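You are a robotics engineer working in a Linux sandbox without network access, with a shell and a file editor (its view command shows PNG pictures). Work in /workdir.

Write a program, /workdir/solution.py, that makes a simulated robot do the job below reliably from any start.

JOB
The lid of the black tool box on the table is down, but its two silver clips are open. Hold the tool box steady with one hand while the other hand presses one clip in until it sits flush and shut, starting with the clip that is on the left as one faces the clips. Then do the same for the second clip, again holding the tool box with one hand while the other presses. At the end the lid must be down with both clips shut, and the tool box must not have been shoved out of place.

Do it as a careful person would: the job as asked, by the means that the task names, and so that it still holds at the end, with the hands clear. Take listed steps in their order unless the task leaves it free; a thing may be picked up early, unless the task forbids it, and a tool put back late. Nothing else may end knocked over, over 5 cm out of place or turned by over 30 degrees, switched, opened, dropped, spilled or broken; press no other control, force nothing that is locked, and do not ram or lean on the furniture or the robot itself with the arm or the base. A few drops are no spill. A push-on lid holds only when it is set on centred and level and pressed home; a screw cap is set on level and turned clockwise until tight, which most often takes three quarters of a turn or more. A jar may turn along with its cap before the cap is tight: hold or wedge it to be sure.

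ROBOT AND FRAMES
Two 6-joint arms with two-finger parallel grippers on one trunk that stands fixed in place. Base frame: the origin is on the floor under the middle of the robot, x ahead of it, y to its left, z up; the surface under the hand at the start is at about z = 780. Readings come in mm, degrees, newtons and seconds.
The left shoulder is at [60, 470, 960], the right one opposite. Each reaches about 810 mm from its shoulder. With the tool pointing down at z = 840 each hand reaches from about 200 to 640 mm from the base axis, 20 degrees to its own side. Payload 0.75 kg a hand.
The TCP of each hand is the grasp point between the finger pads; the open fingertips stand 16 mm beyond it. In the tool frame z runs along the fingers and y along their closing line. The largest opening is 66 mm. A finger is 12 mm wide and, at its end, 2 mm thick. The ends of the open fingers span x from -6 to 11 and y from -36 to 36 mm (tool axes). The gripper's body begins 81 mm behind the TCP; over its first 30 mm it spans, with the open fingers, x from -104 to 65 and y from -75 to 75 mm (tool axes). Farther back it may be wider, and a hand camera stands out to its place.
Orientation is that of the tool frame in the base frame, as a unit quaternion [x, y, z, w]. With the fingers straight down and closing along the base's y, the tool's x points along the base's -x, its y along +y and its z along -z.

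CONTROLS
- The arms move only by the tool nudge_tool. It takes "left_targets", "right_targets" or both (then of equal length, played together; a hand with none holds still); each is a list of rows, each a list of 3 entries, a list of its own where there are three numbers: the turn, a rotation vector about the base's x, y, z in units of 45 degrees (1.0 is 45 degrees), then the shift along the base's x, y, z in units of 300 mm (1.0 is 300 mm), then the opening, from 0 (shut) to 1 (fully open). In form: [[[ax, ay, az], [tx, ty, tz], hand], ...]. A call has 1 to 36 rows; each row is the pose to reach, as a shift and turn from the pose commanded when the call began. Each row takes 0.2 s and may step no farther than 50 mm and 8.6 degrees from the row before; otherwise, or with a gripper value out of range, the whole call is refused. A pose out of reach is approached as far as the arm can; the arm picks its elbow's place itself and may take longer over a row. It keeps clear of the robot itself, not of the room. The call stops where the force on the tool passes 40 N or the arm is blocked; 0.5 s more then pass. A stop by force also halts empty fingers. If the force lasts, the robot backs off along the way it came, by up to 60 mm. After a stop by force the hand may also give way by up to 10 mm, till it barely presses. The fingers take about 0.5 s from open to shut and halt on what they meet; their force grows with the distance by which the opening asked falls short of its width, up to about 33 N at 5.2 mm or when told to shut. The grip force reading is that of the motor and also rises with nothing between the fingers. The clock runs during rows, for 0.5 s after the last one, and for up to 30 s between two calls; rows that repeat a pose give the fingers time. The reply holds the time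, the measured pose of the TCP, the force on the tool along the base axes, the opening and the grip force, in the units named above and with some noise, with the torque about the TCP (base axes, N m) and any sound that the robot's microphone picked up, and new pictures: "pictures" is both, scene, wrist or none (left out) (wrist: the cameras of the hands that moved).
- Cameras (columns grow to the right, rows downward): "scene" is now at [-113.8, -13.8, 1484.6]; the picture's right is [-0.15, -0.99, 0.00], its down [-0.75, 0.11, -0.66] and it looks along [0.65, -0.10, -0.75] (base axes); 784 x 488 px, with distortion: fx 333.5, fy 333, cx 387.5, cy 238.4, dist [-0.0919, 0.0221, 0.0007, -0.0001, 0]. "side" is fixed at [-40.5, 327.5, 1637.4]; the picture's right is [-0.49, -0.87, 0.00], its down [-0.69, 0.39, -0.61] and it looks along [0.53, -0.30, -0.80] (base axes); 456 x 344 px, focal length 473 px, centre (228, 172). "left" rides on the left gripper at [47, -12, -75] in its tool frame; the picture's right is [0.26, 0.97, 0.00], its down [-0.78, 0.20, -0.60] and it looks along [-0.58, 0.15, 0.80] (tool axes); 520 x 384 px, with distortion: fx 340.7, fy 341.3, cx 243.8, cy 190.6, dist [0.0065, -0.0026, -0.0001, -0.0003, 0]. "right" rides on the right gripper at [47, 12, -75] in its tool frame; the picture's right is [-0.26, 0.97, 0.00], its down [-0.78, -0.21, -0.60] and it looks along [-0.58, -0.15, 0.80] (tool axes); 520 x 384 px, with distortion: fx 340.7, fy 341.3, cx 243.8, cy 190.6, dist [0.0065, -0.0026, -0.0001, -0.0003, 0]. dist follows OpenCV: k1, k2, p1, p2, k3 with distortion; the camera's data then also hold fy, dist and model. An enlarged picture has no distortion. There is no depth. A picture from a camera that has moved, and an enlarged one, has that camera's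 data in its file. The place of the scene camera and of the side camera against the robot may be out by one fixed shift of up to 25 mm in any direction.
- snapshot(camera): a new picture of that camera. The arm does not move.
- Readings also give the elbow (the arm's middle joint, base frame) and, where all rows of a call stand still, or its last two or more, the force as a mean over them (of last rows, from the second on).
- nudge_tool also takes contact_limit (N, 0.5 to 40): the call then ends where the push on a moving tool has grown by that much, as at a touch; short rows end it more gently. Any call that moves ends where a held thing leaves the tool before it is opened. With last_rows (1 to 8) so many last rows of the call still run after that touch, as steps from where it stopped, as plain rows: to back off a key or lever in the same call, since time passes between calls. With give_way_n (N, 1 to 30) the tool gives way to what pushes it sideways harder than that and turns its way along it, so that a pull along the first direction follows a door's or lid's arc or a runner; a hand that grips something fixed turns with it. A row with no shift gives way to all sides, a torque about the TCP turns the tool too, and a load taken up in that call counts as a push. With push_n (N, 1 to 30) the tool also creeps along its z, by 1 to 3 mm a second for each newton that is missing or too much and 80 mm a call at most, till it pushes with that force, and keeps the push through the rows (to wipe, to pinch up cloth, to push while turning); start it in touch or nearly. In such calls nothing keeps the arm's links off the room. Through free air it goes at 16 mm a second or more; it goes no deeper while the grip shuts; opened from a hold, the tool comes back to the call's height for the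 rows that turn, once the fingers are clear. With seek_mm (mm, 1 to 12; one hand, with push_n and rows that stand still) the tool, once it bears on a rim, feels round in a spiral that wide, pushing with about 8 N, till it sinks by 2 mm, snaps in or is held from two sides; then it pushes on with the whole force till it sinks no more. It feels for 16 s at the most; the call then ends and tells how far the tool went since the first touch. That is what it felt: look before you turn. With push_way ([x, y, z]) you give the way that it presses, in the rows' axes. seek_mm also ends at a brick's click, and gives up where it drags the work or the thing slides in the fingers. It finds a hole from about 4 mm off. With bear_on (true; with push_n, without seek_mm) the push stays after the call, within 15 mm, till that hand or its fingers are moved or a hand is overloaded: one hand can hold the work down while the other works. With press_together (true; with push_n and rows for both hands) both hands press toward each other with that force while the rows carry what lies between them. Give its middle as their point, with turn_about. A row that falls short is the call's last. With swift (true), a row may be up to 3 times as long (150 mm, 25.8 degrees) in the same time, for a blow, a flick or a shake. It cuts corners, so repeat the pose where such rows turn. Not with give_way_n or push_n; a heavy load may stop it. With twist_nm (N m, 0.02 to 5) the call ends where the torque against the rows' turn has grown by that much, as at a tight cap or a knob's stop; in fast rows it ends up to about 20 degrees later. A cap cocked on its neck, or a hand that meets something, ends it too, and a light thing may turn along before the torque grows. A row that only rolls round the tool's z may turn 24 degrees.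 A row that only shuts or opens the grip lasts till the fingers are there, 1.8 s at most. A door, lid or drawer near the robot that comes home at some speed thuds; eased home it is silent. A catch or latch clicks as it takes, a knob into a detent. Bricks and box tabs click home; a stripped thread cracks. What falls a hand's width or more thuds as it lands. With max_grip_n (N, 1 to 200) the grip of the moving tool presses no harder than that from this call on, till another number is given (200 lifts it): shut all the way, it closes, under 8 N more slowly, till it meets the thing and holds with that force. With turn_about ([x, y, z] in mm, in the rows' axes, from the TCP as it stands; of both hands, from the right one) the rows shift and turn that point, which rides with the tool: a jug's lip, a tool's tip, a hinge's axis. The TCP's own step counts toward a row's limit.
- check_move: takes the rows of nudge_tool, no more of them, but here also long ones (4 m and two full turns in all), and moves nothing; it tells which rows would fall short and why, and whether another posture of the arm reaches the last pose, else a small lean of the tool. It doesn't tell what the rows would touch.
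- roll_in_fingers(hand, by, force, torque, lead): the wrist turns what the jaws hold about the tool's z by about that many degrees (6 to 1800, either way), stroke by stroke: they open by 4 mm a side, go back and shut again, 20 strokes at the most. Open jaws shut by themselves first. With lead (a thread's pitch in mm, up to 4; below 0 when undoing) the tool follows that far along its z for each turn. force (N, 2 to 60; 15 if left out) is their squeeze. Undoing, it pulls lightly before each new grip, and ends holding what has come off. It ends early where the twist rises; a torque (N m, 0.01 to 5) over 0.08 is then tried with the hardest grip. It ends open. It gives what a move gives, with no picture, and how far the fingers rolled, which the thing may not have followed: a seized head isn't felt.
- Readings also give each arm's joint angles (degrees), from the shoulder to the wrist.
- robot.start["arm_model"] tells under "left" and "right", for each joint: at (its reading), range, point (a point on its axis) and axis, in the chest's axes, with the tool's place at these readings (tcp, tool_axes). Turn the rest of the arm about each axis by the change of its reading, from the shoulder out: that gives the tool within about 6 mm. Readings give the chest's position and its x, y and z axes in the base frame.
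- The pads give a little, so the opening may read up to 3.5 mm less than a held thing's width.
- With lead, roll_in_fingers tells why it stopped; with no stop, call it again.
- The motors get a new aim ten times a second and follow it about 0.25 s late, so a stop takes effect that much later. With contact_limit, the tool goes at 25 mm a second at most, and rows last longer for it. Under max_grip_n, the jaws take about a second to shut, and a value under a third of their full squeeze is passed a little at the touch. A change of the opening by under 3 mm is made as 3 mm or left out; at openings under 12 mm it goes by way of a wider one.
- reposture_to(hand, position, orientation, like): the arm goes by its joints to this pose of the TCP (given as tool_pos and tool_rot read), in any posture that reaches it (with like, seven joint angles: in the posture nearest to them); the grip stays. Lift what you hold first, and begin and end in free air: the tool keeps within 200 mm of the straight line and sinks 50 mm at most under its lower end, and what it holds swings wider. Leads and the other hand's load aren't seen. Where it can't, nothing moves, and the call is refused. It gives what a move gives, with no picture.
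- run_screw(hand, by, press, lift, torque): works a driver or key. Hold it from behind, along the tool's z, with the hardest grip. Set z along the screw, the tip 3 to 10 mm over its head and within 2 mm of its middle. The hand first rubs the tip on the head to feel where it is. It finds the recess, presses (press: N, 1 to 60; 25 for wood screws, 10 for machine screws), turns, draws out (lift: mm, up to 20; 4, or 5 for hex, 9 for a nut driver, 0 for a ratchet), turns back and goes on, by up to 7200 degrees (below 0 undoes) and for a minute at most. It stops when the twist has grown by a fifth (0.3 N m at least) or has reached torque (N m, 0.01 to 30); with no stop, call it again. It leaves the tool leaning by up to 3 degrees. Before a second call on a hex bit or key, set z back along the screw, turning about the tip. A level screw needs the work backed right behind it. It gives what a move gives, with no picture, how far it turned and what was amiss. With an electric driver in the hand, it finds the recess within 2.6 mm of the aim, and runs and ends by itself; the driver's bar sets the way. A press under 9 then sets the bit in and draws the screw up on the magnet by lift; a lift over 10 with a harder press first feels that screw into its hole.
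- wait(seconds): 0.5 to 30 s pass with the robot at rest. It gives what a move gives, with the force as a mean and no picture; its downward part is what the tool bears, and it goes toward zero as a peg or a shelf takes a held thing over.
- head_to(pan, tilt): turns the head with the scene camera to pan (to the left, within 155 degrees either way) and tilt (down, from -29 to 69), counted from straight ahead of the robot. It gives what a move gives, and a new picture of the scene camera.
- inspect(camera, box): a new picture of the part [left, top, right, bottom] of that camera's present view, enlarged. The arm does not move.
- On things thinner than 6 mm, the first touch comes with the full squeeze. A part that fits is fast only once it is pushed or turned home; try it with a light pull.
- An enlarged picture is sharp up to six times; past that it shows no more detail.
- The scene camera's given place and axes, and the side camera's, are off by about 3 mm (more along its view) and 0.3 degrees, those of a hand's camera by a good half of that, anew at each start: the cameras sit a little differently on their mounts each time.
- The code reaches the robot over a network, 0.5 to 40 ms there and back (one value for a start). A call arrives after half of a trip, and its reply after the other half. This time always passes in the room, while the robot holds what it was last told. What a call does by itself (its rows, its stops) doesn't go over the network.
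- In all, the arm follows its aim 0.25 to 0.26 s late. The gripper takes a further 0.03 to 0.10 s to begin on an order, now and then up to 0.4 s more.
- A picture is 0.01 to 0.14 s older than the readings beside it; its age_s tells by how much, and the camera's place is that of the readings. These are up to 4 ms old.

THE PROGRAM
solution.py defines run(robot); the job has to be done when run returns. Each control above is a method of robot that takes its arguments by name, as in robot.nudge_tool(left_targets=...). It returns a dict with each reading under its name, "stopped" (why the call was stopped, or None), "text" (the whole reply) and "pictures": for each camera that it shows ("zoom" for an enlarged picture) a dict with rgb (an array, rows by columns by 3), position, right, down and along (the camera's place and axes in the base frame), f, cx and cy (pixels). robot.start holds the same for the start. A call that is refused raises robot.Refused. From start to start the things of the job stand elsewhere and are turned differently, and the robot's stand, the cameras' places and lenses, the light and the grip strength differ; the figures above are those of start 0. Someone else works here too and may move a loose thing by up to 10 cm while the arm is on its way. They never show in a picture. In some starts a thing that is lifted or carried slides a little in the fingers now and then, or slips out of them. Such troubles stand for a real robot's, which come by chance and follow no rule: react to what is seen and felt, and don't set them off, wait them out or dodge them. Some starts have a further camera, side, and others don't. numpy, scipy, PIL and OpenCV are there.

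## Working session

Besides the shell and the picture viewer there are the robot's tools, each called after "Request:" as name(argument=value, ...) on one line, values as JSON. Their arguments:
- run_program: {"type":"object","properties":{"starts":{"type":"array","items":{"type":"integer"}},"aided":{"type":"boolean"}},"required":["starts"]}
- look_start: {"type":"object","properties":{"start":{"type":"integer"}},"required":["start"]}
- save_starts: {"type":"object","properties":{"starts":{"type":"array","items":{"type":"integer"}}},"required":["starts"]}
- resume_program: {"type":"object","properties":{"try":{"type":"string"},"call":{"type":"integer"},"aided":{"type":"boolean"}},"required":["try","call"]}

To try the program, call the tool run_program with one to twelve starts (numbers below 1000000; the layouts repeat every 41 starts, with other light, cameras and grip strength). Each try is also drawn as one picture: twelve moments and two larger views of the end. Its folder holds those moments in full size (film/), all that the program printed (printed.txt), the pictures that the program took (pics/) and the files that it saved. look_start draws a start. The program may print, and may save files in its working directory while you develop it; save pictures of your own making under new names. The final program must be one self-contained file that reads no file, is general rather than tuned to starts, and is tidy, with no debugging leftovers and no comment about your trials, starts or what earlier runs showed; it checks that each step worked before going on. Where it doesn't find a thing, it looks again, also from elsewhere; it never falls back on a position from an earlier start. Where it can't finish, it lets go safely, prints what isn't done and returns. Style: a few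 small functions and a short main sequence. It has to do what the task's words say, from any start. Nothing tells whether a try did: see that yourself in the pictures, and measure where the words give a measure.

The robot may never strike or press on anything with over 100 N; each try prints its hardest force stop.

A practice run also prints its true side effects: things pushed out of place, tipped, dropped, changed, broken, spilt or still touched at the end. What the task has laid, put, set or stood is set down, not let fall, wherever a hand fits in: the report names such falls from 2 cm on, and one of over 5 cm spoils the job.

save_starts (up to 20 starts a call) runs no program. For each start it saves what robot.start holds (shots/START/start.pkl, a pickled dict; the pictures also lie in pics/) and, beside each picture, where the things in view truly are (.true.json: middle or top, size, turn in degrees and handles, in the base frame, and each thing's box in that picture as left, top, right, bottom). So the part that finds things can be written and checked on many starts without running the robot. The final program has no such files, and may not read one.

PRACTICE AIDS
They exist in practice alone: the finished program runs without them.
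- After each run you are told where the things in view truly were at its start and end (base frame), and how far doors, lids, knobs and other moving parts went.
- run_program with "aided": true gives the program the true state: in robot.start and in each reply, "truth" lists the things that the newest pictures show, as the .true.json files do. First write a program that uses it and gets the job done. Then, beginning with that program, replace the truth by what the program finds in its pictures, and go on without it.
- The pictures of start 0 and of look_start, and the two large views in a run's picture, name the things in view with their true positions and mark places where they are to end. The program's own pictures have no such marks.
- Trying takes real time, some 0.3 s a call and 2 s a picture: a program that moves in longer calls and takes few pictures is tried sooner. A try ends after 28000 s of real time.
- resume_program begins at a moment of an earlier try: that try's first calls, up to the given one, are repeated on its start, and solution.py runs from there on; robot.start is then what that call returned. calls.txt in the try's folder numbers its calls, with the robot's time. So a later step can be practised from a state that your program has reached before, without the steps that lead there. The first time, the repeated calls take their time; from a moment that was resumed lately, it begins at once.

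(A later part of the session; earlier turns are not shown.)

View /workdir/pics/m.png

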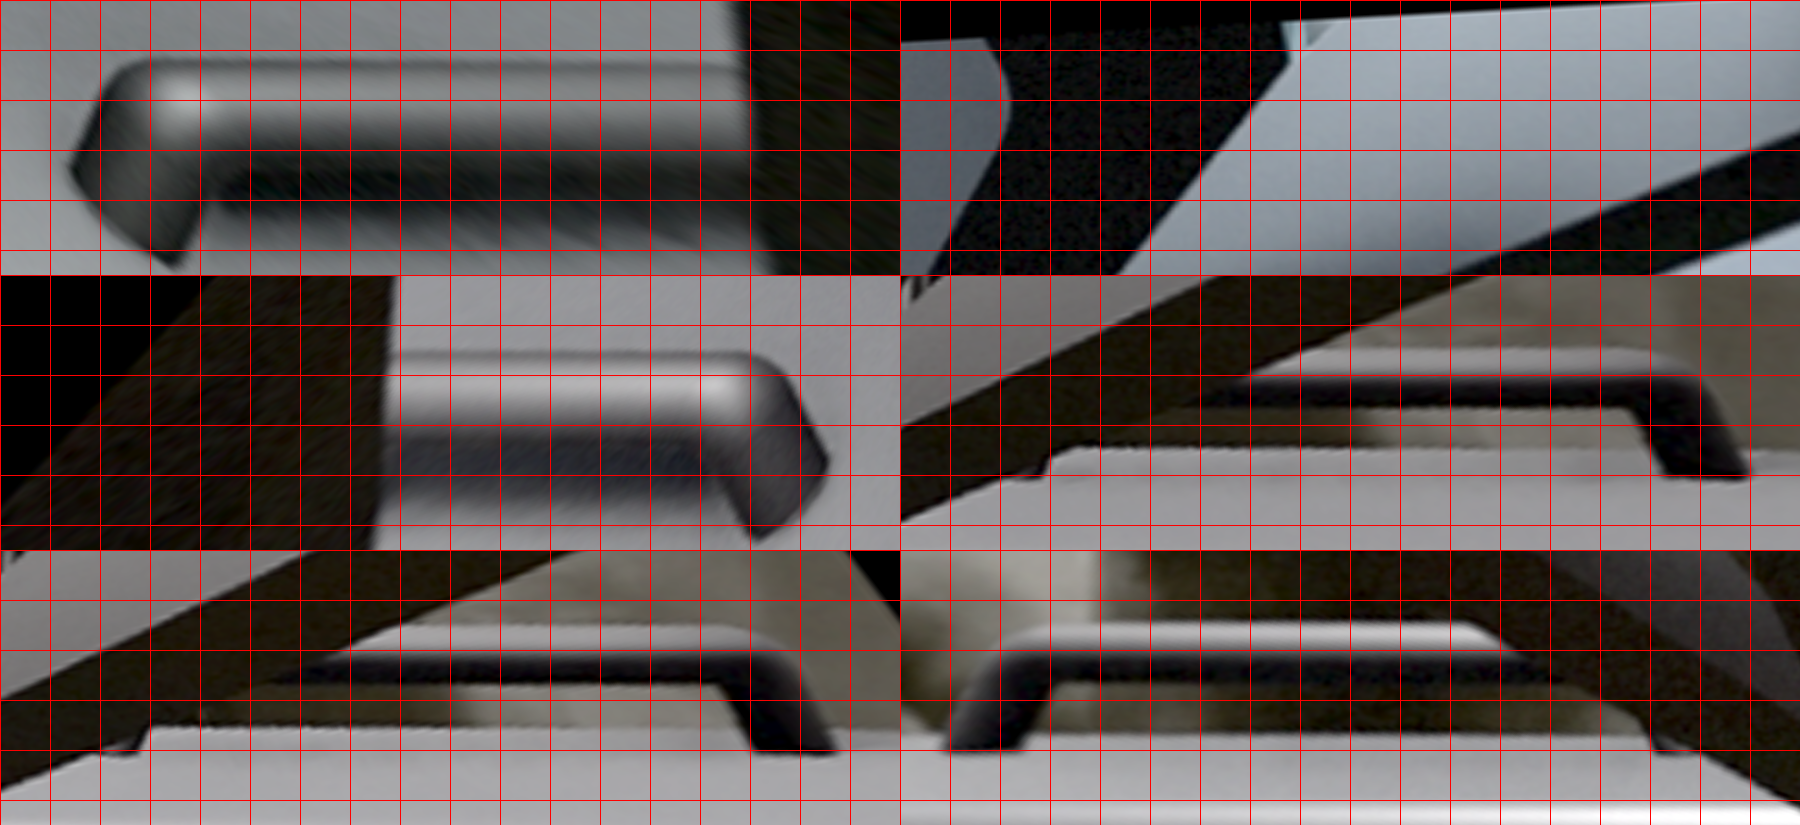

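```bash
cd /workdir/dev; ls -la; wc -l p*.py; cat p1_geom.py p2_vis.py
```

```text
total 204
drwxr-xr-x 2 agent agent  4096 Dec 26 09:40 .
drwxr-xr-x 7 agent agent  4096 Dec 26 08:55 ..
-rw-r--r-- 1 agent agent  3126 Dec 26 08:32 ba.py
-rw-r--r-- 1 agent agent  1750 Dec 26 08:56 calib.pkl
-rw-r--r-- 1 agent agent  5444 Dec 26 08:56 calib.py
-rw-r--r-- 1 agent agent  1416 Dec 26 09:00 dv.py
-rw-r--r-- 1 agent agent   795 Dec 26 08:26 e1.py
-rw-r--r-- 1 agent agent   685 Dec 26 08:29 e2.py
-rw-r--r-- 1 agent agent   777 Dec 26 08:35 e3.py
-rw-r--r-- 1 agent agent  1308 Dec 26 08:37 e4.py
-rw-r--r-- 1 agent agent  1584 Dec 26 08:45 e5.py
-rw-r--r-- 1 agent agent   981 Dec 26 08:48 e6.py
-rw-r--r-- 1 agent agent  1259 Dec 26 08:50 e7.py
-rw-r--r-- 1 agent agent  1891 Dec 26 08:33 feas.py
-rw-r--r-- 1 agent agent   889 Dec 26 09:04 feas2.py
-rw-r--r-- 1 agent agent  1577 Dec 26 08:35 kin.py
-rw-r--r-- 1 agent agent  2140 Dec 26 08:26 lib0.py
-rw-r--r-- 1 agent agent  1750 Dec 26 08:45 lib1.py
-rwxr-xr-x 1 agent agent    64 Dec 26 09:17 mk.sh
-rw-r--r-- 1 agent agent  2852 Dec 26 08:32 model0.py
-rw-r--r-- 1 agent agent   702 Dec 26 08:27 mont.py
-rw-r--r-- 1 agent agent   952 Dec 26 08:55 ov.py
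-rw-r--r-- 1 agent agent  9035 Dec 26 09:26 p1_geom.py
-rw-r--r-- 1 agent agent 12295 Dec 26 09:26 p2_vis.py
-rw-r--r-- 1 agent agent 10125 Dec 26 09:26 p3_plan.py
-rw-r--r-- 1 agent agent  5411 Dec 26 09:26 p4_robot.py
-rw-r--r-- 1 agent agent  8289 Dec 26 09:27 p5_job.py
-rw-r--r-- 1 agent agent   467 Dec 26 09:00 t1.py
-rw-r--r-- 1 agent agent   612 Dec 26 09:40 t10.py
-rw-r--r-- 1 agent agent  1461 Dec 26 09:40 t11.py
-rw-r--r-- 1 agent agent   907 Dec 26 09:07 t2.py
-rw-r--r-- 1 agent agent   550 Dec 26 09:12 t3.py
-rw-r--r-- 1 agent agent   395 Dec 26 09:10 t4.py
-rw-r--r-- 1 agent agent   712 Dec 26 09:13 t5.py
-rw-r--r-- 1 agent agent   842 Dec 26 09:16 t6.py
-rw-r--r-- 1 agent agent   551 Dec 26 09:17 t7.py
-rw-r--r-- 1 agent agent   917 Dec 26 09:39 t8.py
-rw-r--r-- 1 agent agent   555 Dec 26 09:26 t9.py
-rw-r--r-- 1 agent agent  2880 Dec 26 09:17 x1.py
-rw-r--r-- 1 agent agent  2083 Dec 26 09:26 z_log.py
  196 p1_geom.py
  236 p2_vis.py
  172 p3_plan.py
  113 p4_robot.py
  195 p5_job.py
  912 total
"""Shut the tool box's two clips, the left one first, while the other hand holds the box down.

Each clip is a hook that swings in the plane of the front face, up and over a pin on the lid.
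Poses are 4 x 4 matrices in mm. A hand's pose is that of its fingertips. The box frame stands on
the table under the box's middle: x to the right as one faces the clips, y to the back, z up.
"""
from collections import namedtuple
from contextlib import suppress
from functools import lru_cache
from itertools import dropwhile, product

import cv2
import numpy as np
from numpy.linalg import inv, norm
from scipy.ndimage import distance_transform_edt
from scipy.spatial import cKDTree
from scipy.spatial.transform import Rotation

X, Y, Z = np.eye(3)
DOWN = [0, 0, -1]
RANDOM = np.random.default_rng(0)

# The tool box. Parts are blocks (lowest corner, highest corner); those of a clip are the right one's, open.
TABLE_Z = 780.0
HALF_LENGTH, HALF_DEPTH, HEIGHT, SEAM, ROUNDING = 200.0, 104.5, 180.0, 124.0, 12.0
HANDLE_Z, HANDLE_RADIUS = 199.0, 6.0
LIFT_TAB = ([-34.5, -117.5, 126], [34.5, -104.5, 133.5])
HINGE = ([99, 104.5, 120], [133, 111, 127])
PIN = ([106.5, -116.5, 134.5], [113.5, -104.5, 141.5])
PIVOT = np.array([110.0, -110.0, 98.0])
HOOK = (([104.5, -113, 81], [115.5, -107, 103.5]),      # root
        ([115.5, -113, 81], [155.5, -107, 87]),         # bar
        ([155.5, -113, 81], [162.5, -107, 104.5]),      # beak
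        ([136.5, -126.5, 81], [153.5, -113, 87]))       # thumb tab
TAB_UNDERSIDE = np.array([144.0, -113.0, 81.0])
CLIP_MIDDLE = np.array([132.0, -112.0, 112.0])
SIDES = {"left": -1, "right": 1}
OPEN, SHUT = 0.0, 90.0                                  # degrees that a hook has swung up

# The robot.
SHOULDER = {"left": np.array([60.0, 470.0, 960.0]), "right": np.array([60.0, -470.0, 960.0])}
OTHER = {"left": "right", "right": "left"}
UPPER_ARM, FOREARM, HAND, TIP_BEYOND_TCP, JAW = 305.9, 300.0, 215.7, 16.0, 66.0
CAMERA = np.array([47.0, 0.0, -91.0])                   # a hand's camera, from the fingertips
FINGER_END, FINGER_TAPER = np.array([6.0, 2.0]), np.array([0.36, 0.4])      # half width and thickness
JOINT_RANGE = np.array([[-90, -80, 0, -160, 22, -160], [90, 75, 145, 160, 115, 160]])
REACH = 592.0                                           # from shoulder to wrist, a little short of straight
PLATFORM = ([-400, -650, 0], [190, 650, 840])

# The work.
GOOD_FIT, CLIP_FIT = 0.36, 0.3                          # share of an outline that a picture must bear out
HOVER = 55.0                                            # the holding hand over the lid, before it bears down
HOLD_FORCE, PRESS_FORCES = 10.0, (7.0, 11.0, 15.0)
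GRIP_OPENING, TWIST, TURN_PER_MM = 34.0, 14.0, 0.25     # a box dragged by a twisting hand turns as it slides

Plan = namedtuple("Plan", "cost presser entry view hold")                  # poses in the box frame


class Trouble(Exception):
    """A step did not work out."""


# ---------------------------------------------------------------- poses and shapes

def pose(position=(0, 0, 0), axes=np.eye(3)):
    position, axes = np.asarray(position, float), np.asarray(axes, float)
    out = np.zeros(np.broadcast_shapes(position.shape[:-1], axes.shape[:-2]) + (4, 4))
    out[..., :3, :3], out[..., :3, 3], out[..., 3, 3] = axes, position, 1
    return out


def turn(degrees):
    """The rotation matrices of rotation vectors."""
    degrees = np.asarray(degrees, float)
    return Rotation.from_rotvec(degrees.reshape(-1, 3), degrees=True).as_matrix().reshape(degrees.shape + (3,))


def about(axis, degrees):
    return turn(np.multiply.outer(degrees, axis))


def place(poses, points):
    return np.asarray(points, float) @ np.swapaxes(poses[..., :3, :3], -1, -2) + poses[..., None, :3, 3]


def moved(poses, shift=(0, 0, 0), degrees=(0, 0, 0)):
    """Poses shifted, and turned about their own origins, along the outer axes."""
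    return pose(poses[..., :3, 3] + shift, turn(degrees) @ poses[..., :3, :3])


def change(start, end):
    """The shift and the turn for which moved(start, ...) is end."""
    spin = end[..., :3, :3] @ np.swapaxes(start[..., :3, :3], -1, -2)
    degrees = Rotation.from_matrix(spin.reshape(-1, 3, 3)).as_rotvec(degrees=True)
    return end[..., :3, 3] - start[..., :3, 3], degrees.reshape(spin.shape[:-1])


def line(start, end, step):
    """Poses from start to end, at most `step` mm and 5 degrees apart."""
    shift, degrees = change(start, end)
    parts = np.linspace(0, 1, 2 + int(max(norm(shift) / step, norm(degrees) / 5)))[:, None]
    return moved(start, parts * shift, parts * degrees)


def polyline(corners, counts):
    """Rows that go evenly from each corner to the next in so many steps."""
    legs = [np.linspace(corners[..., i, :], corners[..., i + 1, :], count, endpoint=False, axis=-2)
            for i, count in enumerate(counts)]
    return np.concatenate(legs + [corners[..., -1:, :]], -2)


def mirror(side):
    return np.diag([side, 1.0, 1.0, 1.0])


def hook_frame(side, swing):
    """Takes the parts of the open right hook to the hook of that side, swung up by so much."""
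    return mirror(side) @ pose(PIVOT, about(-Y, swing)) @ pose(-PIVOT)


def skin(block, step):
    """Points all over a block's faces."""
    low, high = np.array(block, float)
    grid = np.array(list(product(*[np.linspace(a, b, int((b - a) / step) + 2) for a, b in zip(low, high)])))
    return grid[((grid == low) | (grid == high)).any(1)]


@lru_cache
def hand_parts(opening):
    """The convex parts of a hand, each as points on its faces, in the frame of the fingertips."""
    parts = []
    for side in (-1, 1):
        sections = [(depth, *np.minimum(FINGER_END + FINGER_TAPER * depth, (28, 24))) for depth in range(0, 86, 12)]
        parts.append(np.array([(x, side * (opening / 2 + y), -depth) for depth, wide, thick in sections
                               for x in (-wide, 0, wide) for y in (0, thick)]))
    blocks = (([-31, -75, -112], [30, 75, -85]), ([30, -22, -104], [65, 22, -80]),
              ([-108, -24, -152], [12, 24, -110]), ([-25, -30, -235], [25, 30, -150]))
    return parts + [skin(block, 24) for block in blocks]


def block_gap(points, block, rounding=0.0):
    low, high = np.array(block, float)
    out = np.abs(points - (low + high) / 2) - (high - low) / 2 + rounding
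    return norm(np.maximum(out, 0), axis=-1) + np.minimum(out.max(-1), 0) - rounding


def box_gap(points):
    """How far points in the box frame are from the box and from a layer of air on the table."""
    shell = block_gap(points, ([-HALF_LENGTH, -HALF_DEPTH, -50], [HALF_LENGTH, HALF_DEPTH, HEIGHT]), ROUNDING)
    handle = block_gap(points, ([-70, -HANDLE_RADIUS, 0], [70, HANDLE_RADIUS, HANDLE_Z + HANDLE_RADIUS]))
    return np.minimum.reduce([shell, handle, points[..., 2] - 8])


# ---------------------------------------------------------------- arm kinematics

PARK = {hand: pose((240, 430 * np.sign(at[1]), 1154), about(Y, 180)) for hand, at in SHOULDER.items()}


def forward(hand, joints):
    """The fingertips' pose, the elbow and the wrist.

    Joints: heading, upper arm from upright, elbow bend, forearm roll, wrist bend, hand roll.
    """
    heading, lean, bend, roll, pitch, spin = np.moveaxis(joints, -1, 0)
    upper = about(Z, heading) @ about(Y, lean)
    fore = upper @ about(Y, bend)
    axes = fore @ about(Z, roll) @ about(Y, pitch) @ about(Z, spin)
    elbow = SHOULDER[hand] + UPPER_ARM * upper[..., 2]
    wrist = elbow + FOREARM * fore[..., 2]
    return pose(wrist + HAND * axes[..., 2], axes), elbow, wrist


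def inverse(hand, poses):
    """The joints for fingertip poses, and how far the wrist then is from the shoulder."""
    wrist = poses[..., :3, 3] - HAND * poses[..., :3, 2] - SHOULDER[hand]
    reach = norm(wrist, axis=-1)
    bend = np.arccos(np.clip((reach ** 2 - UPPER_ARM ** 2 - FOREARM ** 2) / (2 * UPPER_ARM * FOREARM), -1, 1))
    lean = np.arccos(wrist[..., 2] / reach) - np.arctan2(FOREARM * np.sin(bend), UPPER_ARM + FOREARM * np.cos(bend))
    heading, lean, bend = np.degrees([np.arctan2(wrist[..., 1], wrist[..., 0]), lean, bend])
    rest = np.swapaxes(about(Z, heading) @ about(Y, lean + bend), -1, -2) @ poses[..., :3, :3]
    angles = np.degrees([np.arctan2(rest[..., 1, 2], rest[..., 0, 2]), np.arccos(np.clip(rest[..., 2, 2], -1, 1)),
                         np.arctan2(rest[..., 2, 1], -rest[..., 2, 0])])
    return np.stack([heading, lean, bend, *angles], -1), reach


def arm_parts(hand, tips, opening):
    """The convex parts of a whole arm in the base frame, each as points on its faces."""
    _, elbow, wrist = forward(hand, inverse(hand, tips)[0])
    ball = 34 * np.r_[np.eye(3), -np.eye(3)]
    links = [(np.linspace(start, end, 8, axis=-2)[..., None, :] + ball).reshape(elbow.shape[:-1] + (48, 3))
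             for start, end in ((SHOULDER[hand], elbow), (elbow, wrist))]
    return [place(tips, part) for part in hand_parts(opening)] + links


def arm_points(hand, tips, opening):
    return np.concatenate(arm_parts(hand, tips, opening), -2)

# ---------------------------------------------------------------- finding the box in a picture

def outline_of_rod(start, end, radius, eye, facing=()):
    """The lines where sight grazes a rod; of a rounded edge, those on the quarter that `facing` spans."""
    start, end = np.array(start, float), np.array(end, float)
    along = (end - start) / norm(end - start)
    toward = eye - start - along * ((eye - start) @ along)
    sine = min(radius / norm(toward), 1)
    toward /= norm(toward)
    outs = [toward * sine + side * np.cross(along, toward) * np.sqrt(1 - sine ** 2) for side in (-1, 1)]
    return [(start + radius * out, end + radius * out) for out in outs if all(out @ way >= 0 for way in facing)]


def outline_of_block(block, frame, eye):
    """The edges between a block's seen and unseen faces."""
    ends = np.array(block, float)
    eye = place(inv(frame), [eye])[0]
    seen = np.array([eye < ends[0], eye > ends[1]])
    lines = []
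    for axis, i, j in product(range(3), (0, 1), (0, 1)):
        a, b = (axis + 1) % 3, (axis + 2) % 3
        if seen[i, a] != seen[j, b]:
            line = ends.copy()
            line[:, a], line[:, b] = ends[i, a], ends[j, b]
            lines.append(place(frame, line))
    return lines


def outline_of_shell(eye):
    a, b, c = HALF_LENGTH - ROUNDING, HALF_DEPTH - ROUNDING, HEIGHT - ROUNDING
    lines = outline_of_rod([-50, 0, HANDLE_Z], [50, 0, HANDLE_Z], HANDLE_RADIUS, eye) if eye[2] > HEIGHT else []
    for s in (-1, 1):
        lines += outline_of_rod([-a, s * b, c], [a, s * b, c], ROUNDING, eye, (s * Y, Z))
        lines += outline_of_rod([s * a, -b, c], [s * a, b, c], ROUNDING, eye, (s * X, Z))
        for t in (-1, 1):
            lines += outline_of_rod([s * a, t * b, 15], [s * a, t * b, c], ROUNDING, eye, (s * X, t * Y))
        if eye[2] > HEIGHT:
            lines += outline_of_rod([s * 56, 0, HANDLE_Z - 3], [s * 65, 0, HEIGHT], HANDLE_RADIUS, eye)
        for height in (SEAM, 3):
            if s * eye[1] > HALF_DEPTH + 20:
                lines.append(([-a, s * HALF_DEPTH, height], [a, s * HALF_DEPTH, height]))
            if s * eye[0] > HALF_LENGTH + 20:
                lines.append(([s * HALF_LENGTH, -b, height], [s * HALF_LENGTH, b, height]))
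    return lines


def hidden_by(block, frame, points, eye):
    low, high = np.array(block, float)
    points, eye = place(inv(frame), points), place(inv(frame), [eye])
    with np.errstate(divide="ignore", invalid="ignore"):
        crossings = np.sort([(low + 0.3 - points) / (eye - points), (high - 0.3 - points) / (eye - points)], 0)
    return np.maximum(crossings[0].max(1), 0) < np.minimum(crossings[1].min(1), 1)


def sample(lines, step):
    """Points along lines: rows of position and direction."""
    rows = [np.zeros((0, 6))]
    for start, end in np.array(lines, float):
        count = max(round(norm(end - start) / step), 1)
        points = start + np.outer((np.arange(count) + 0.5) / count, end - start)
        rows.append(np.c_[points, np.tile((end - start) / norm(end - start), (count, 1))])
    return np.concatenate(rows)


def hook_blocks(side, swing):
    return [(block, hook_frame(side, swing)) for block in HOOK]


def edges_of_blocks(blocks, eye, step):
    edges = sample([line for block, frame in blocks for line in outline_of_block(block, frame, eye)], step)
    shell = ([-HALF_LENGTH + 3, -HALF_DEPTH, 0], [HALF_LENGTH - 3, HALF_DEPTH, HEIGHT - 6])
    hidden = [hidden_by(block, frame, edges[:, :3], eye) for block, frame in blocks + [(shell, np.eye(4))]]
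    return edges[~np.any(hidden, 0)]


def edges_of_fittings(eye, swings, step):
    blocks = [(LIFT_TAB, np.eye(4))] + [(part, mirror(side)) for part in (PIN, HINGE) for side in (-1, 1)]
    return edges_of_blocks(blocks + [block for hook in swings.items() for block in hook_blocks(*hook)], eye, step)


def edges_of_box(eye, swings, step):
    """What shows of the box from a place in its frame, with the hooks in `swings` (side: degrees)."""
    return np.r_[sample(outline_of_shell(eye), step), edges_of_fittings(eye, swings, step / 3)]


class View:
    """A picture's edges, sorted by direction, for matching the box's outline against them."""
    DIRECTIONS = 12

    def __init__(self, picture, in_the_way=()):
        self.camera = pose(picture["position"], np.c_[picture["right"], picture["down"], picture["along"]])
        self.focal = np.array([picture["f"], picture.get("fy", picture["f"])])
        self.centre = np.array([picture["cx"], picture["cy"]]) - 0.5
        rgb = np.ascontiguousarray(picture["rgb"], np.uint8)
        if "dist" in picture:
            lens = np.array([[self.focal[0], 0, self.centre[0]], [0, self.focal[1], self.centre[1]], [0, 0, 1]])
            rgb = cv2.undistort(rgb, lens, np.array(picture["dist"], float))
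        self.rgb = rgb
        self.free = np.pad(np.ones(np.subtract(rgb.shape[:2], 8), np.uint8), 4)
        for part in in_the_way:
            part = place(inv(self.camera), part)
            if (part[:, 2] > 10).sum() > 2:
                cv2.fillConvexPoly(self.free, cv2.convexHull(self.pixels(part[part[:, 2] > 10]).astype(np.int32)), 0)
        self.free = cv2.erode(self.free, np.ones((7, 7), np.uint8)).astype(bool)
        self.find_edges()

    def find_edges(self):
        log = np.log(self.rgb.astype(np.float32) + 20)
        grey = log.mean(2, keepdims=True)
        channels = np.dstack([cv2.GaussianBlur(grey, (0, 0), 1.1), 2 * cv2.GaussianBlur(log - grey, (0, 0), 1.6)])
        dy, dx = np.gradient(channels, axis=(0, 1))
        doubled = ((dx + 1j * dy) ** 2).sum(2)
        strength, across = np.sqrt(np.abs(doubled)), np.angle(doubled) / 2
        floor = max(2.5 * np.median(strength), 0.006)
        slopes = [np.clip(100 * strength / floor * way(across), -3e4, 3e4).astype(np.int16) for way in (np.cos, np.sin)]
        self.edge = (cv2.Canny(*slopes, 90, 150, L2gradient=True) > 0) & self.free
        self.weight = strength / (strength + floor)
        self.nearest = np.array([
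            distance_transform_edt(~(self.edge & (np.cos(2 * (across - angle)) > 0.83)), None, False, True)[::-1]
            for angle in np.arange(self.DIRECTIONS) * np.pi / self.DIRECTIONS], np.int16).transpose(0, 2, 3, 1)

    def pixels(self, points):
        return points[..., :2] / np.maximum(points[..., 2:], 1) * self.focal + self.centre

    def window(self, box):
        """The part of the picture around the box: left, top, right, bottom."""
        pixels = self.pixels(place(inv(self.camera) @ box, list(product((-225, 225), (-145, 145), (0, 215)))))
        return np.clip([pixels.min(0), pixels.max(0)], 0, self.free.shape[::-1]).astype(int).ravel().tolist()

    def eye(self, box):
        return (inv(box) @ self.camera)[:3, 3]

    def match(self, boxes, edges):
        """For each pose and edge point: where it is, its normal, the way to the nearest like edge, and that one's weight."""
        boxes = inv(self.camera) @ boxes
        points = place(boxes, edges[:, :3])
        pixels = self.pixels(points)
        along = self.pixels(place(boxes, edges[:, :3] + edges[:, 3:])) - pixels
        across = np.arctan2(along[..., 0], -along[..., 1])
        column, row = np.moveaxis(np.clip(pixels + 0.5, 0, np.subtract(self.free.shape[::-1], 1)).astype(int), -1, 0)
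        found = self.nearest[np.round(across / np.pi * self.DIRECTIONS).astype(int) % self.DIRECTIONS, row, column]
        seen = self.free[row, column] & (points[..., 2] > 40)
        normals = np.stack([np.cos(across), np.sin(across)], -1)
        return points, normals, found - pixels, seen, self.weight[found[..., 1], found[..., 0]]

    def support(self, boxes, edges, tolerance):
        """How much of the edges the picture bears out, and how many of their points are in sight."""
        _, _, miss, seen, weight = self.match(boxes, edges)
        return (seen * weight * np.exp(-(miss ** 2).sum(-1) / (2 * tolerance ** 2))).sum(-1), seen.sum(-1)

    def share(self, box, edges, tolerance=1.5):
        borne_out, seen = self.support(box, edges, tolerance)
        return borne_out / (seen + 5)

    def score(self, boxes, edges, tolerance):
        borne_out, seen = self.support(boxes, edges, tolerance)
        return borne_out - 0.2 * seen

    def snap(self, boxes, edges, tolerances, guess, spread):
        """Pulls poses onto the picture's edges; `spread` (6 x 6) is how far they may be from the guess."""
        stiffness = inv(spread @ spread.T)
        for tolerance in tolerances:
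            points, normals, miss, seen, weight = self.match(boxes, edges)
            depth = np.maximum(points[..., 2:], 40)
            slope = normals * self.focal / depth
            slope = np.concatenate([slope, -(slope * points[..., :2] / depth).sum(-1, keepdims=True)], -1)
            slope = slope @ self.camera[:3, :3].T
            levers = edges[:, :3] @ np.swapaxes(boxes[:, :3, :3], 1, 2)
            rows = np.concatenate([slope, np.radians(np.cross(levers, slope))], -1)
            weight = seen * weight / (1 + (miss ** 2).sum(-1) / tolerance ** 2) ** 2 / (2 * tolerance) ** 2
            weighted = np.swapaxes(rows * weight[..., None], 1, 2)
            pull = weighted @ (miss * normals).sum(-1, keepdims=True)
            pull += stiffness @ np.concatenate(change(boxes, guess), -1)[..., None]
            step = np.linalg.solve(weighted @ rows + stiffness, pull)[..., 0]
            boxes = moved(boxes, step[:, :3], step[:, 3:])
        return boxes

    def fit(self, guess, spread, swings, step, tries=3000):
        """The box's pose near a guess, its score, and the share of its outline that the picture bears out."""
        edges = edges_of_box(self.eye(guess), swings, step)
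        offsets = RANDOM.normal(size=(tries, 6)) * RANDOM.uniform(0.1, 1.3, (tries, 1)) @ spread.T
        boxes = moved(guess, offsets[:, :3], offsets[:, 3:])
        boxes = boxes[np.argsort(-self.score(boxes, edges[::3], 7))[:tries // 50]]
        boxes = self.snap(boxes, edges, (12, 9, 7, 5, 4, 3, 2, 2), guess, spread)
        box = boxes[np.argmax(self.score(boxes, edges, 1.5))]
        edges = edges_of_box(self.eye(box), swings, step)
        box = self.snap(box[None], edges, (3, 3, 2, 2, 1.5, 1.5), guess, spread)[0]
        return box, self.score(box, edges, 1.5), self.share(box, edges)


def standing(x, y, yaw):
    return pose(np.stack(np.broadcast_arrays(x, y, TABLE_Z), -1), about(Z, yaw))


def upright_spread(mm, degrees, height=8):
    return np.diag([mm, mm, height, 0.2, 0.2, degrees])


def level(box):
    return standing(box[0, 3], box[1, 3], np.degrees(np.arctan2(box[1, 0], box[0, 0])))


def near(box, other, mm, degrees):
    shift, spin = change(box, other)
    return norm(shift) < mm and norm(spin) < degrees


def search_table(view):
    """The best fit of the box anywhere on the table, whichever way it faces."""
    found = []
    for y, yaw in product(range(-375, 451, 75), range(0, 180, 4)):
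        edges = sample(outline_of_shell(view.eye(standing(520, y, yaw))), 20)
        boxes = standing(*np.array(list(product(range(280, 780, 11), range(y - 33, y + 34, 11)))).T, yaw)
        scores = view.score(boxes, edges, 3)
        found.append((scores.max(), boxes[scores.argmax()]))
    fits = [view.fit(box, upright_spread(8, 2), {}, 10, 100) for _, box in sorted(found, key=lambda f: -f[0])[:12]]
    return max(fits, key=lambda fit: fit[1])


def face_the_right_way(view, box, swings):
    """Of the box and the box turned round, the one whose clips and hinges are where the picture has them."""
    ways = []
    for guess in (box, moved(box, degrees=180 * Z)):
        fitted = view.fit(guess, upright_spread(3, 1), swings, 8, 200)[0]
        edges = edges_of_fittings(view.eye(fitted), swings, 2)
        ways.append((view.share(fitted, edges[np.abs(edges[:, 3]) < 0.5]), fitted))
    return max(ways, key=lambda way: way[0])[1]


def read_swing(view, box, side):
    """How far a hook has swung up, and the share of its outline that the picture bears out there."""
    swings = np.arange(OPEN - 6, SHUT + 9, 1.5)
    outlines = [edges_of_blocks(hook_blocks(side, swing), view.eye(box), 1.5) for swing in swings]
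    best = np.argmax([view.score(box, edges, 2) for edges in outlines])
    return swings[best], view.share(box, outlines[best], 2)
```

```bash
cd /workdir/dev; cat p3_plan.py
```

```text
# ---------------------------------------------------------------- planning

@lru_cache
def attitudes(most_lean, step):
    """Ways to hold a hand with its fingers at most so far from straight down."""
    angles = [(heading, 180 - lean, spin) for lean in range(0, most_lean + 1, step) for spin in range(0, 360, 20)
              for heading in np.linspace(0, 360, 1 + int(360 / step * np.sin(np.radians(lean))), endpoint=False)]
    return Rotation.from_euler("ZYZ", angles, degrees=True).as_matrix()


def strain(hand, tips, reach_limit=REACH):
    """How awkward poses are for an arm; infinite where it can't take them."""
    joints, reach = inverse(hand, tips)
    spare = np.minimum(joints - JOINT_RANGE[0], JOINT_RANGE[1] - joints).min(-1)
    cost = 0.4 * np.maximum(reach - 520, 0) + np.maximum(15 - spare, 0) + 0.03 * np.abs(joints[..., [3, 5]]).sum(-1)
    return np.where((spare > 0) & (reach < reach_limit), cost, np.inf)


def room(hand, tips, opening, box):
    """The gap that an arm keeps from the box, table and platform, even if the hand leans a little off its reading."""
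    points = arm_points(hand, tips, opening)
    gap = np.minimum(box_gap(place(inv(box), points)), block_gap(points, PLATFORM))
    return (gap - 0.08 * np.minimum(norm(points - tips[..., None, :3, 3], axis=-1), 200)).min(-1)


def shortfall(value, least, wanted):
    """A cost: nothing from `wanted` up, infinite under `least`."""
    return np.where(value < least, np.inf, np.maximum(wanted - value, 0))


def cheapest(costs, count):
    order = np.argsort(costs)[:count]
    return order[np.isfinite(costs[order])]


def drop_to_clear(axes, tips, frame, margin):
    """How far shut fingers must go from `tips`, against a hook's swing, to lie wholly under the hook."""
    underside = np.concatenate([skin((np.add(low, (-margin, -margin, 0)), (high[0] + margin, high[1], low[2])), 4)
                                for low, high in HOOK[1:]])
    faces = np.array([(0, 0, 1)] + [(s, 0, FINGER_TAPER[0]) for s in (-1, 1)] + [(0, s, FINGER_TAPER[1]) for s in (-1, 1)])
    faces = axes @ faces.T
    slope = (frame[:3, 2] @ faces)[..., None, :] + 1e-9
    crossing = (np.r_[0, np.repeat(FINGER_END, 2)] - (place(frame, underside) - tips[..., None, :]) @ faces) / slope
    enter, leave = np.where(slope < 0, crossing, -1e3).max(-1), np.where(slope > 0, crossing, 1e3).min(-1)
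    return np.where(enter <= leave, leave, -10).max(-1)


def stroke(axes, side, swings):
    """Fingertip poses in the box frame that come in under a hook's tab and carry it through these swings."""
    inward = np.multiply.outer(np.abs(axes[..., 1, :2]) @ FINGER_END, Y)
    places = []
    for swing, margin in [(swings[0], 4)] + [(swing, 0) for swing in swings]:
        frame = hook_frame(side, swing)
        tips = place(frame, [TAB_UNDERSIDE])[0] - inward
        places.append(tips - np.multiply.outer(drop_to_clear(axes, tips, frame, margin) + margin, frame[:3, 2]))
    return pose(np.stack([places[0] - 25 * Y] + places, -2), axes[..., None, :, :])


@lru_cache
def stroke_options(side):
    """The strokes that keep off the box, each with a cost for how far up the fingers the hook rides."""
    axes = attitudes(84, 6)
    strokes = stroke(axes[axes[:, 1, 2] > 0], side, (OPEN, 45, SHUT))
    strokes = strokes[strokes[:, 1, 2, 3] > 18]
    strokes = strokes[box_gap(place(strokes[:, 1], np.concatenate(hand_parts(0)))).min(-1) > 4]
    return strokes, 0.6 * (TAB_UNDERSIDE[2] - strokes[:, 1, 2, 3])


def plan_view(hand, box, spot, facing, work, reach_limit=REACH):
    """A pose much like `work` that has a spot on the box in sight between the open fingers, and its cost."""
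    count = 600
    turns = RANDOM.normal(size=(count, 3)) * RANDOM.uniform(0, 14, (count, 1))
    distance = RANDOM.uniform(150, 220, count)
    axes = turn(turns) @ work[:3, :3]
    sight = about(-Y, RANDOM.uniform(24, 46, count))[..., 2]
    tips = pose(place(box, [spot])[0] - (axes @ (CAMERA + distance[:, None] * sight)[..., None])[..., 0], axes)
    squarely = np.degrees(np.arcsin((axes @ sight[..., None])[..., 0] @ box[:3, :3] @ -facing))
    twist = np.abs(inverse(hand, tips)[0] - inverse(hand, work)[0]).max(-1)
    cost = (strain(hand, tips, reach_limit) + 0.4 * norm(turns, axis=1) + 0.04 * distance + shortfall(-twist, -50, -25)
            + 0.7 * shortfall(squarely, 18, 45) + 1.5 * shortfall(room(hand, tips, JAW, box), 20, 35))
    return tips[cost.argmin()], cost.min()


def plan_holds(hand, box):
    """Poses with the fingertips on the lid, the best first, and their costs."""
    spots = np.array([(x, y, HEIGHT) for x, y in product(range(-150, 151, 50), (-52, 0, 52)) if y or abs(x) > 100])
    axes = attitudes(45, 15)[::2]
    tips = pose(place(box, spots)[:, None], axes).reshape(-1, 4, 4)
    cost = np.add.outer(0.03 * np.abs(spots[:, 0]), 0.5 * np.degrees(np.arccos(-axes[:, 2, 2]))).ravel()
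    cost += np.maximum(strain(hand, tips, REACH - 15), strain(hand, moved(tips, HOVER * Z), REACH - 15))
    order = cheapest(cost, 1500)[::3]
    order = order[room(hand, moved(tips[order], 15 * Z), 0, box) > 12]
    return tips[order], cost[order]


def plan_clip(box, side, reach_limit=REACH):
    """Which hand presses that clip, how, from where it looks, and where the other one holds; None if out of reach."""
    strokes, ride = stroke_options(side)
    plans = []
    for hand in SHOULDER:
        cost = ride + strain(hand, box @ strokes, reach_limit).max(-1) + RANDOM.uniform(0, 3, len(ride))
        order = cheapest(cost, 900)
        cost = cost[order] + 3 * shortfall(room(hand, box @ strokes[order], 0, box)[:, 1:].min(-1), 0, 4)
        best = cheapest(cost, 60)[::6]
        holds, hold_cost = plan_holds(OTHER[hand], box) if len(best) else ([], [])
        for tips, stroke_cost in zip(box @ strokes[order[best]], cost[best]) if len(holds) else ():
            view, view_cost = plan_view(hand, box, CLIP_MIDDLE * (side, 1, 1), -Y, tips[0], reach_limit)
            taken = cKDTree(np.concatenate([*arm_points(hand, tips, 0), arm_points(hand, view, JAW)]))
            apart = taken.query(arm_points(OTHER[hand], holds, 0), distance_upper_bound=110)[0].min(-1)
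            total = stroke_cost + 0.5 * view_cost + hold_cost + 0.5 * shortfall(apart, 55, 110)
            plans.append(Plan(total.min(), hand, *(inv(box) @ [tips[0], view, holds[total.argmin()]])))
    return min((plan for plan in plans if np.isfinite(plan.cost)), key=lambda plan: plan.cost, default=None)


def off_platform(boxes):
    """How far the box's nearest corner is from the robot's platform."""
    corners = list(product((-HALF_LENGTH, HALF_LENGTH), (-HALF_DEPTH - 10, HALF_DEPTH), (0,)))
    return place(boxes, corners)[..., 0].min(-1) - PLATFORM[1][0]


def plan_grip(box, goal):
    """The hand, and its pose in the box frame, to take the box to a goal by its handle; None if there is none.

    The fingers lean along the handle, which gives them the purchase to turn it.
    """
    leans = np.array(list(product((-16, -8, 0, 8, 16), (-50, -43, -36, 36, 43, 50), (0, 180))))
    axes = about(X, leans[:, 0]) @ about(Y, 180 + leans[:, 1]) @ about(Z, leans[:, 2])
    grips = pose(HANDLE_Z * Z + axes[..., 2] * (HEIGHT + 4 - HANDLE_Z) / axes[:, 2:, 2], axes)
    ahead = moved(goal, degrees=TWIST * np.sign(change(box, goal)[1][2]) * Z)
    options = []
    for hand in SHOULDER:
        cost = strain(hand, line(box, ahead, 30)[:, None] @ grips, REACH - 5).max(0)
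        cost = np.maximum(cost, strain(hand, box @ grips @ pose(-30 * Z)))
        cost += 0.6 * np.abs(leans[:, 0]) + np.abs(np.abs(leans[:, 1]) - 45) + RANDOM.uniform(0, 3, len(cost))
        cost += shortfall(room(hand, box @ grips @ pose(-35 * Z), GRIP_OPENING, box), 0, 5)
        options += [(cost[i], hand, grips[i]) for i in cheapest(cost, 1)]
    return min(options, key=lambda option: option[0])[1:] if options else None


def plan_swivel(box, home, side):
    """The place nearest to its home where the box has that clip within reach."""
    shifts = [0 * X] + [mm * about(Z, way)[:, 0] for mm in (20, 40, 60, 80) for way in range(90, 271, 30)]
    options = [(max(abs(degrees) / 30, norm(shift) / 50) + abs(degrees) / 200 + norm(shift) / 200,
                moved(home, shift, degrees * Z)) for degrees in range(-54, 55, 3) for shift in shifts]
    for _, goal in sorted(options, key=lambda option: option[0]):
        if off_platform(line(box, goal, 20)).min() > min(off_platform(box) - 8, 15):
            if plan_clip(goal, side, REACH - 12) and plan_grip(box, goal) and plan_grip(goal, home):
                return goal
    raise Trouble("the clip is out of both hands' reach")


def plan_route(hand, start, goal, opening, box, other_arm):
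    """Poses along which an arm gets from start to goal by its joints, well clear of the box and the other arm."""
    ends = inverse(hand, np.array([start, goal]))[0]
    vias = ends + RANDOM.normal((0, -14, 0, 0, 0, 0), (7, 12, 14, 10, 12, 8), (150, 2, 6)) * RANDOM.uniform(0, 1.6, (150, 2, 1))
    vias = np.clip(vias, JOINT_RANGE[0] + 30 * np.eye(6)[2], JOINT_RANGE[1])
    corners = np.concatenate([np.tile(ends[0], (150, 1, 1)), vias, np.tile(ends[1], (150, 1, 1))], 1)
    tips = forward(hand, polyline(corners, (6, 14, 8))[:, 1:-1])[0]
    cost = 0.03 * np.abs(np.diff(corners, axis=1)).sum((1, 2))
    gaps = np.array([room(hand, route, opening, box) for route in tips])
    least = min(room(hand, np.array([start, goal]), opening, box).min() - 3, 25)
    cost += (0.1 * shortfall(gaps, least, 70)).sum(1)
    order = cheapest(cost, 40)
    apart = cKDTree(other_arm).query(arm_points(hand, tips[order], opening), distance_upper_bound=100)[0].min(-1)
    cost = cost[order] + (0.1 * shortfall(apart, 30, 100)).sum(1)
    if not np.isfinite(cost).any():
        raise Trouble(f"the {hand} arm has no free way")
    route = forward(hand, polyline(corners[order[cost.argmin()]], (100, 300, 100)))[0]
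    shifts, turns = change(route[:-1], route[1:])
    rows = np.cumsum(np.maximum(norm(shifts, axis=1) / 24, norm(turns, axis=1) / 5))
    return route[np.r_[np.searchsorted(rows, np.arange(0, rows[-1])), -1]]
```

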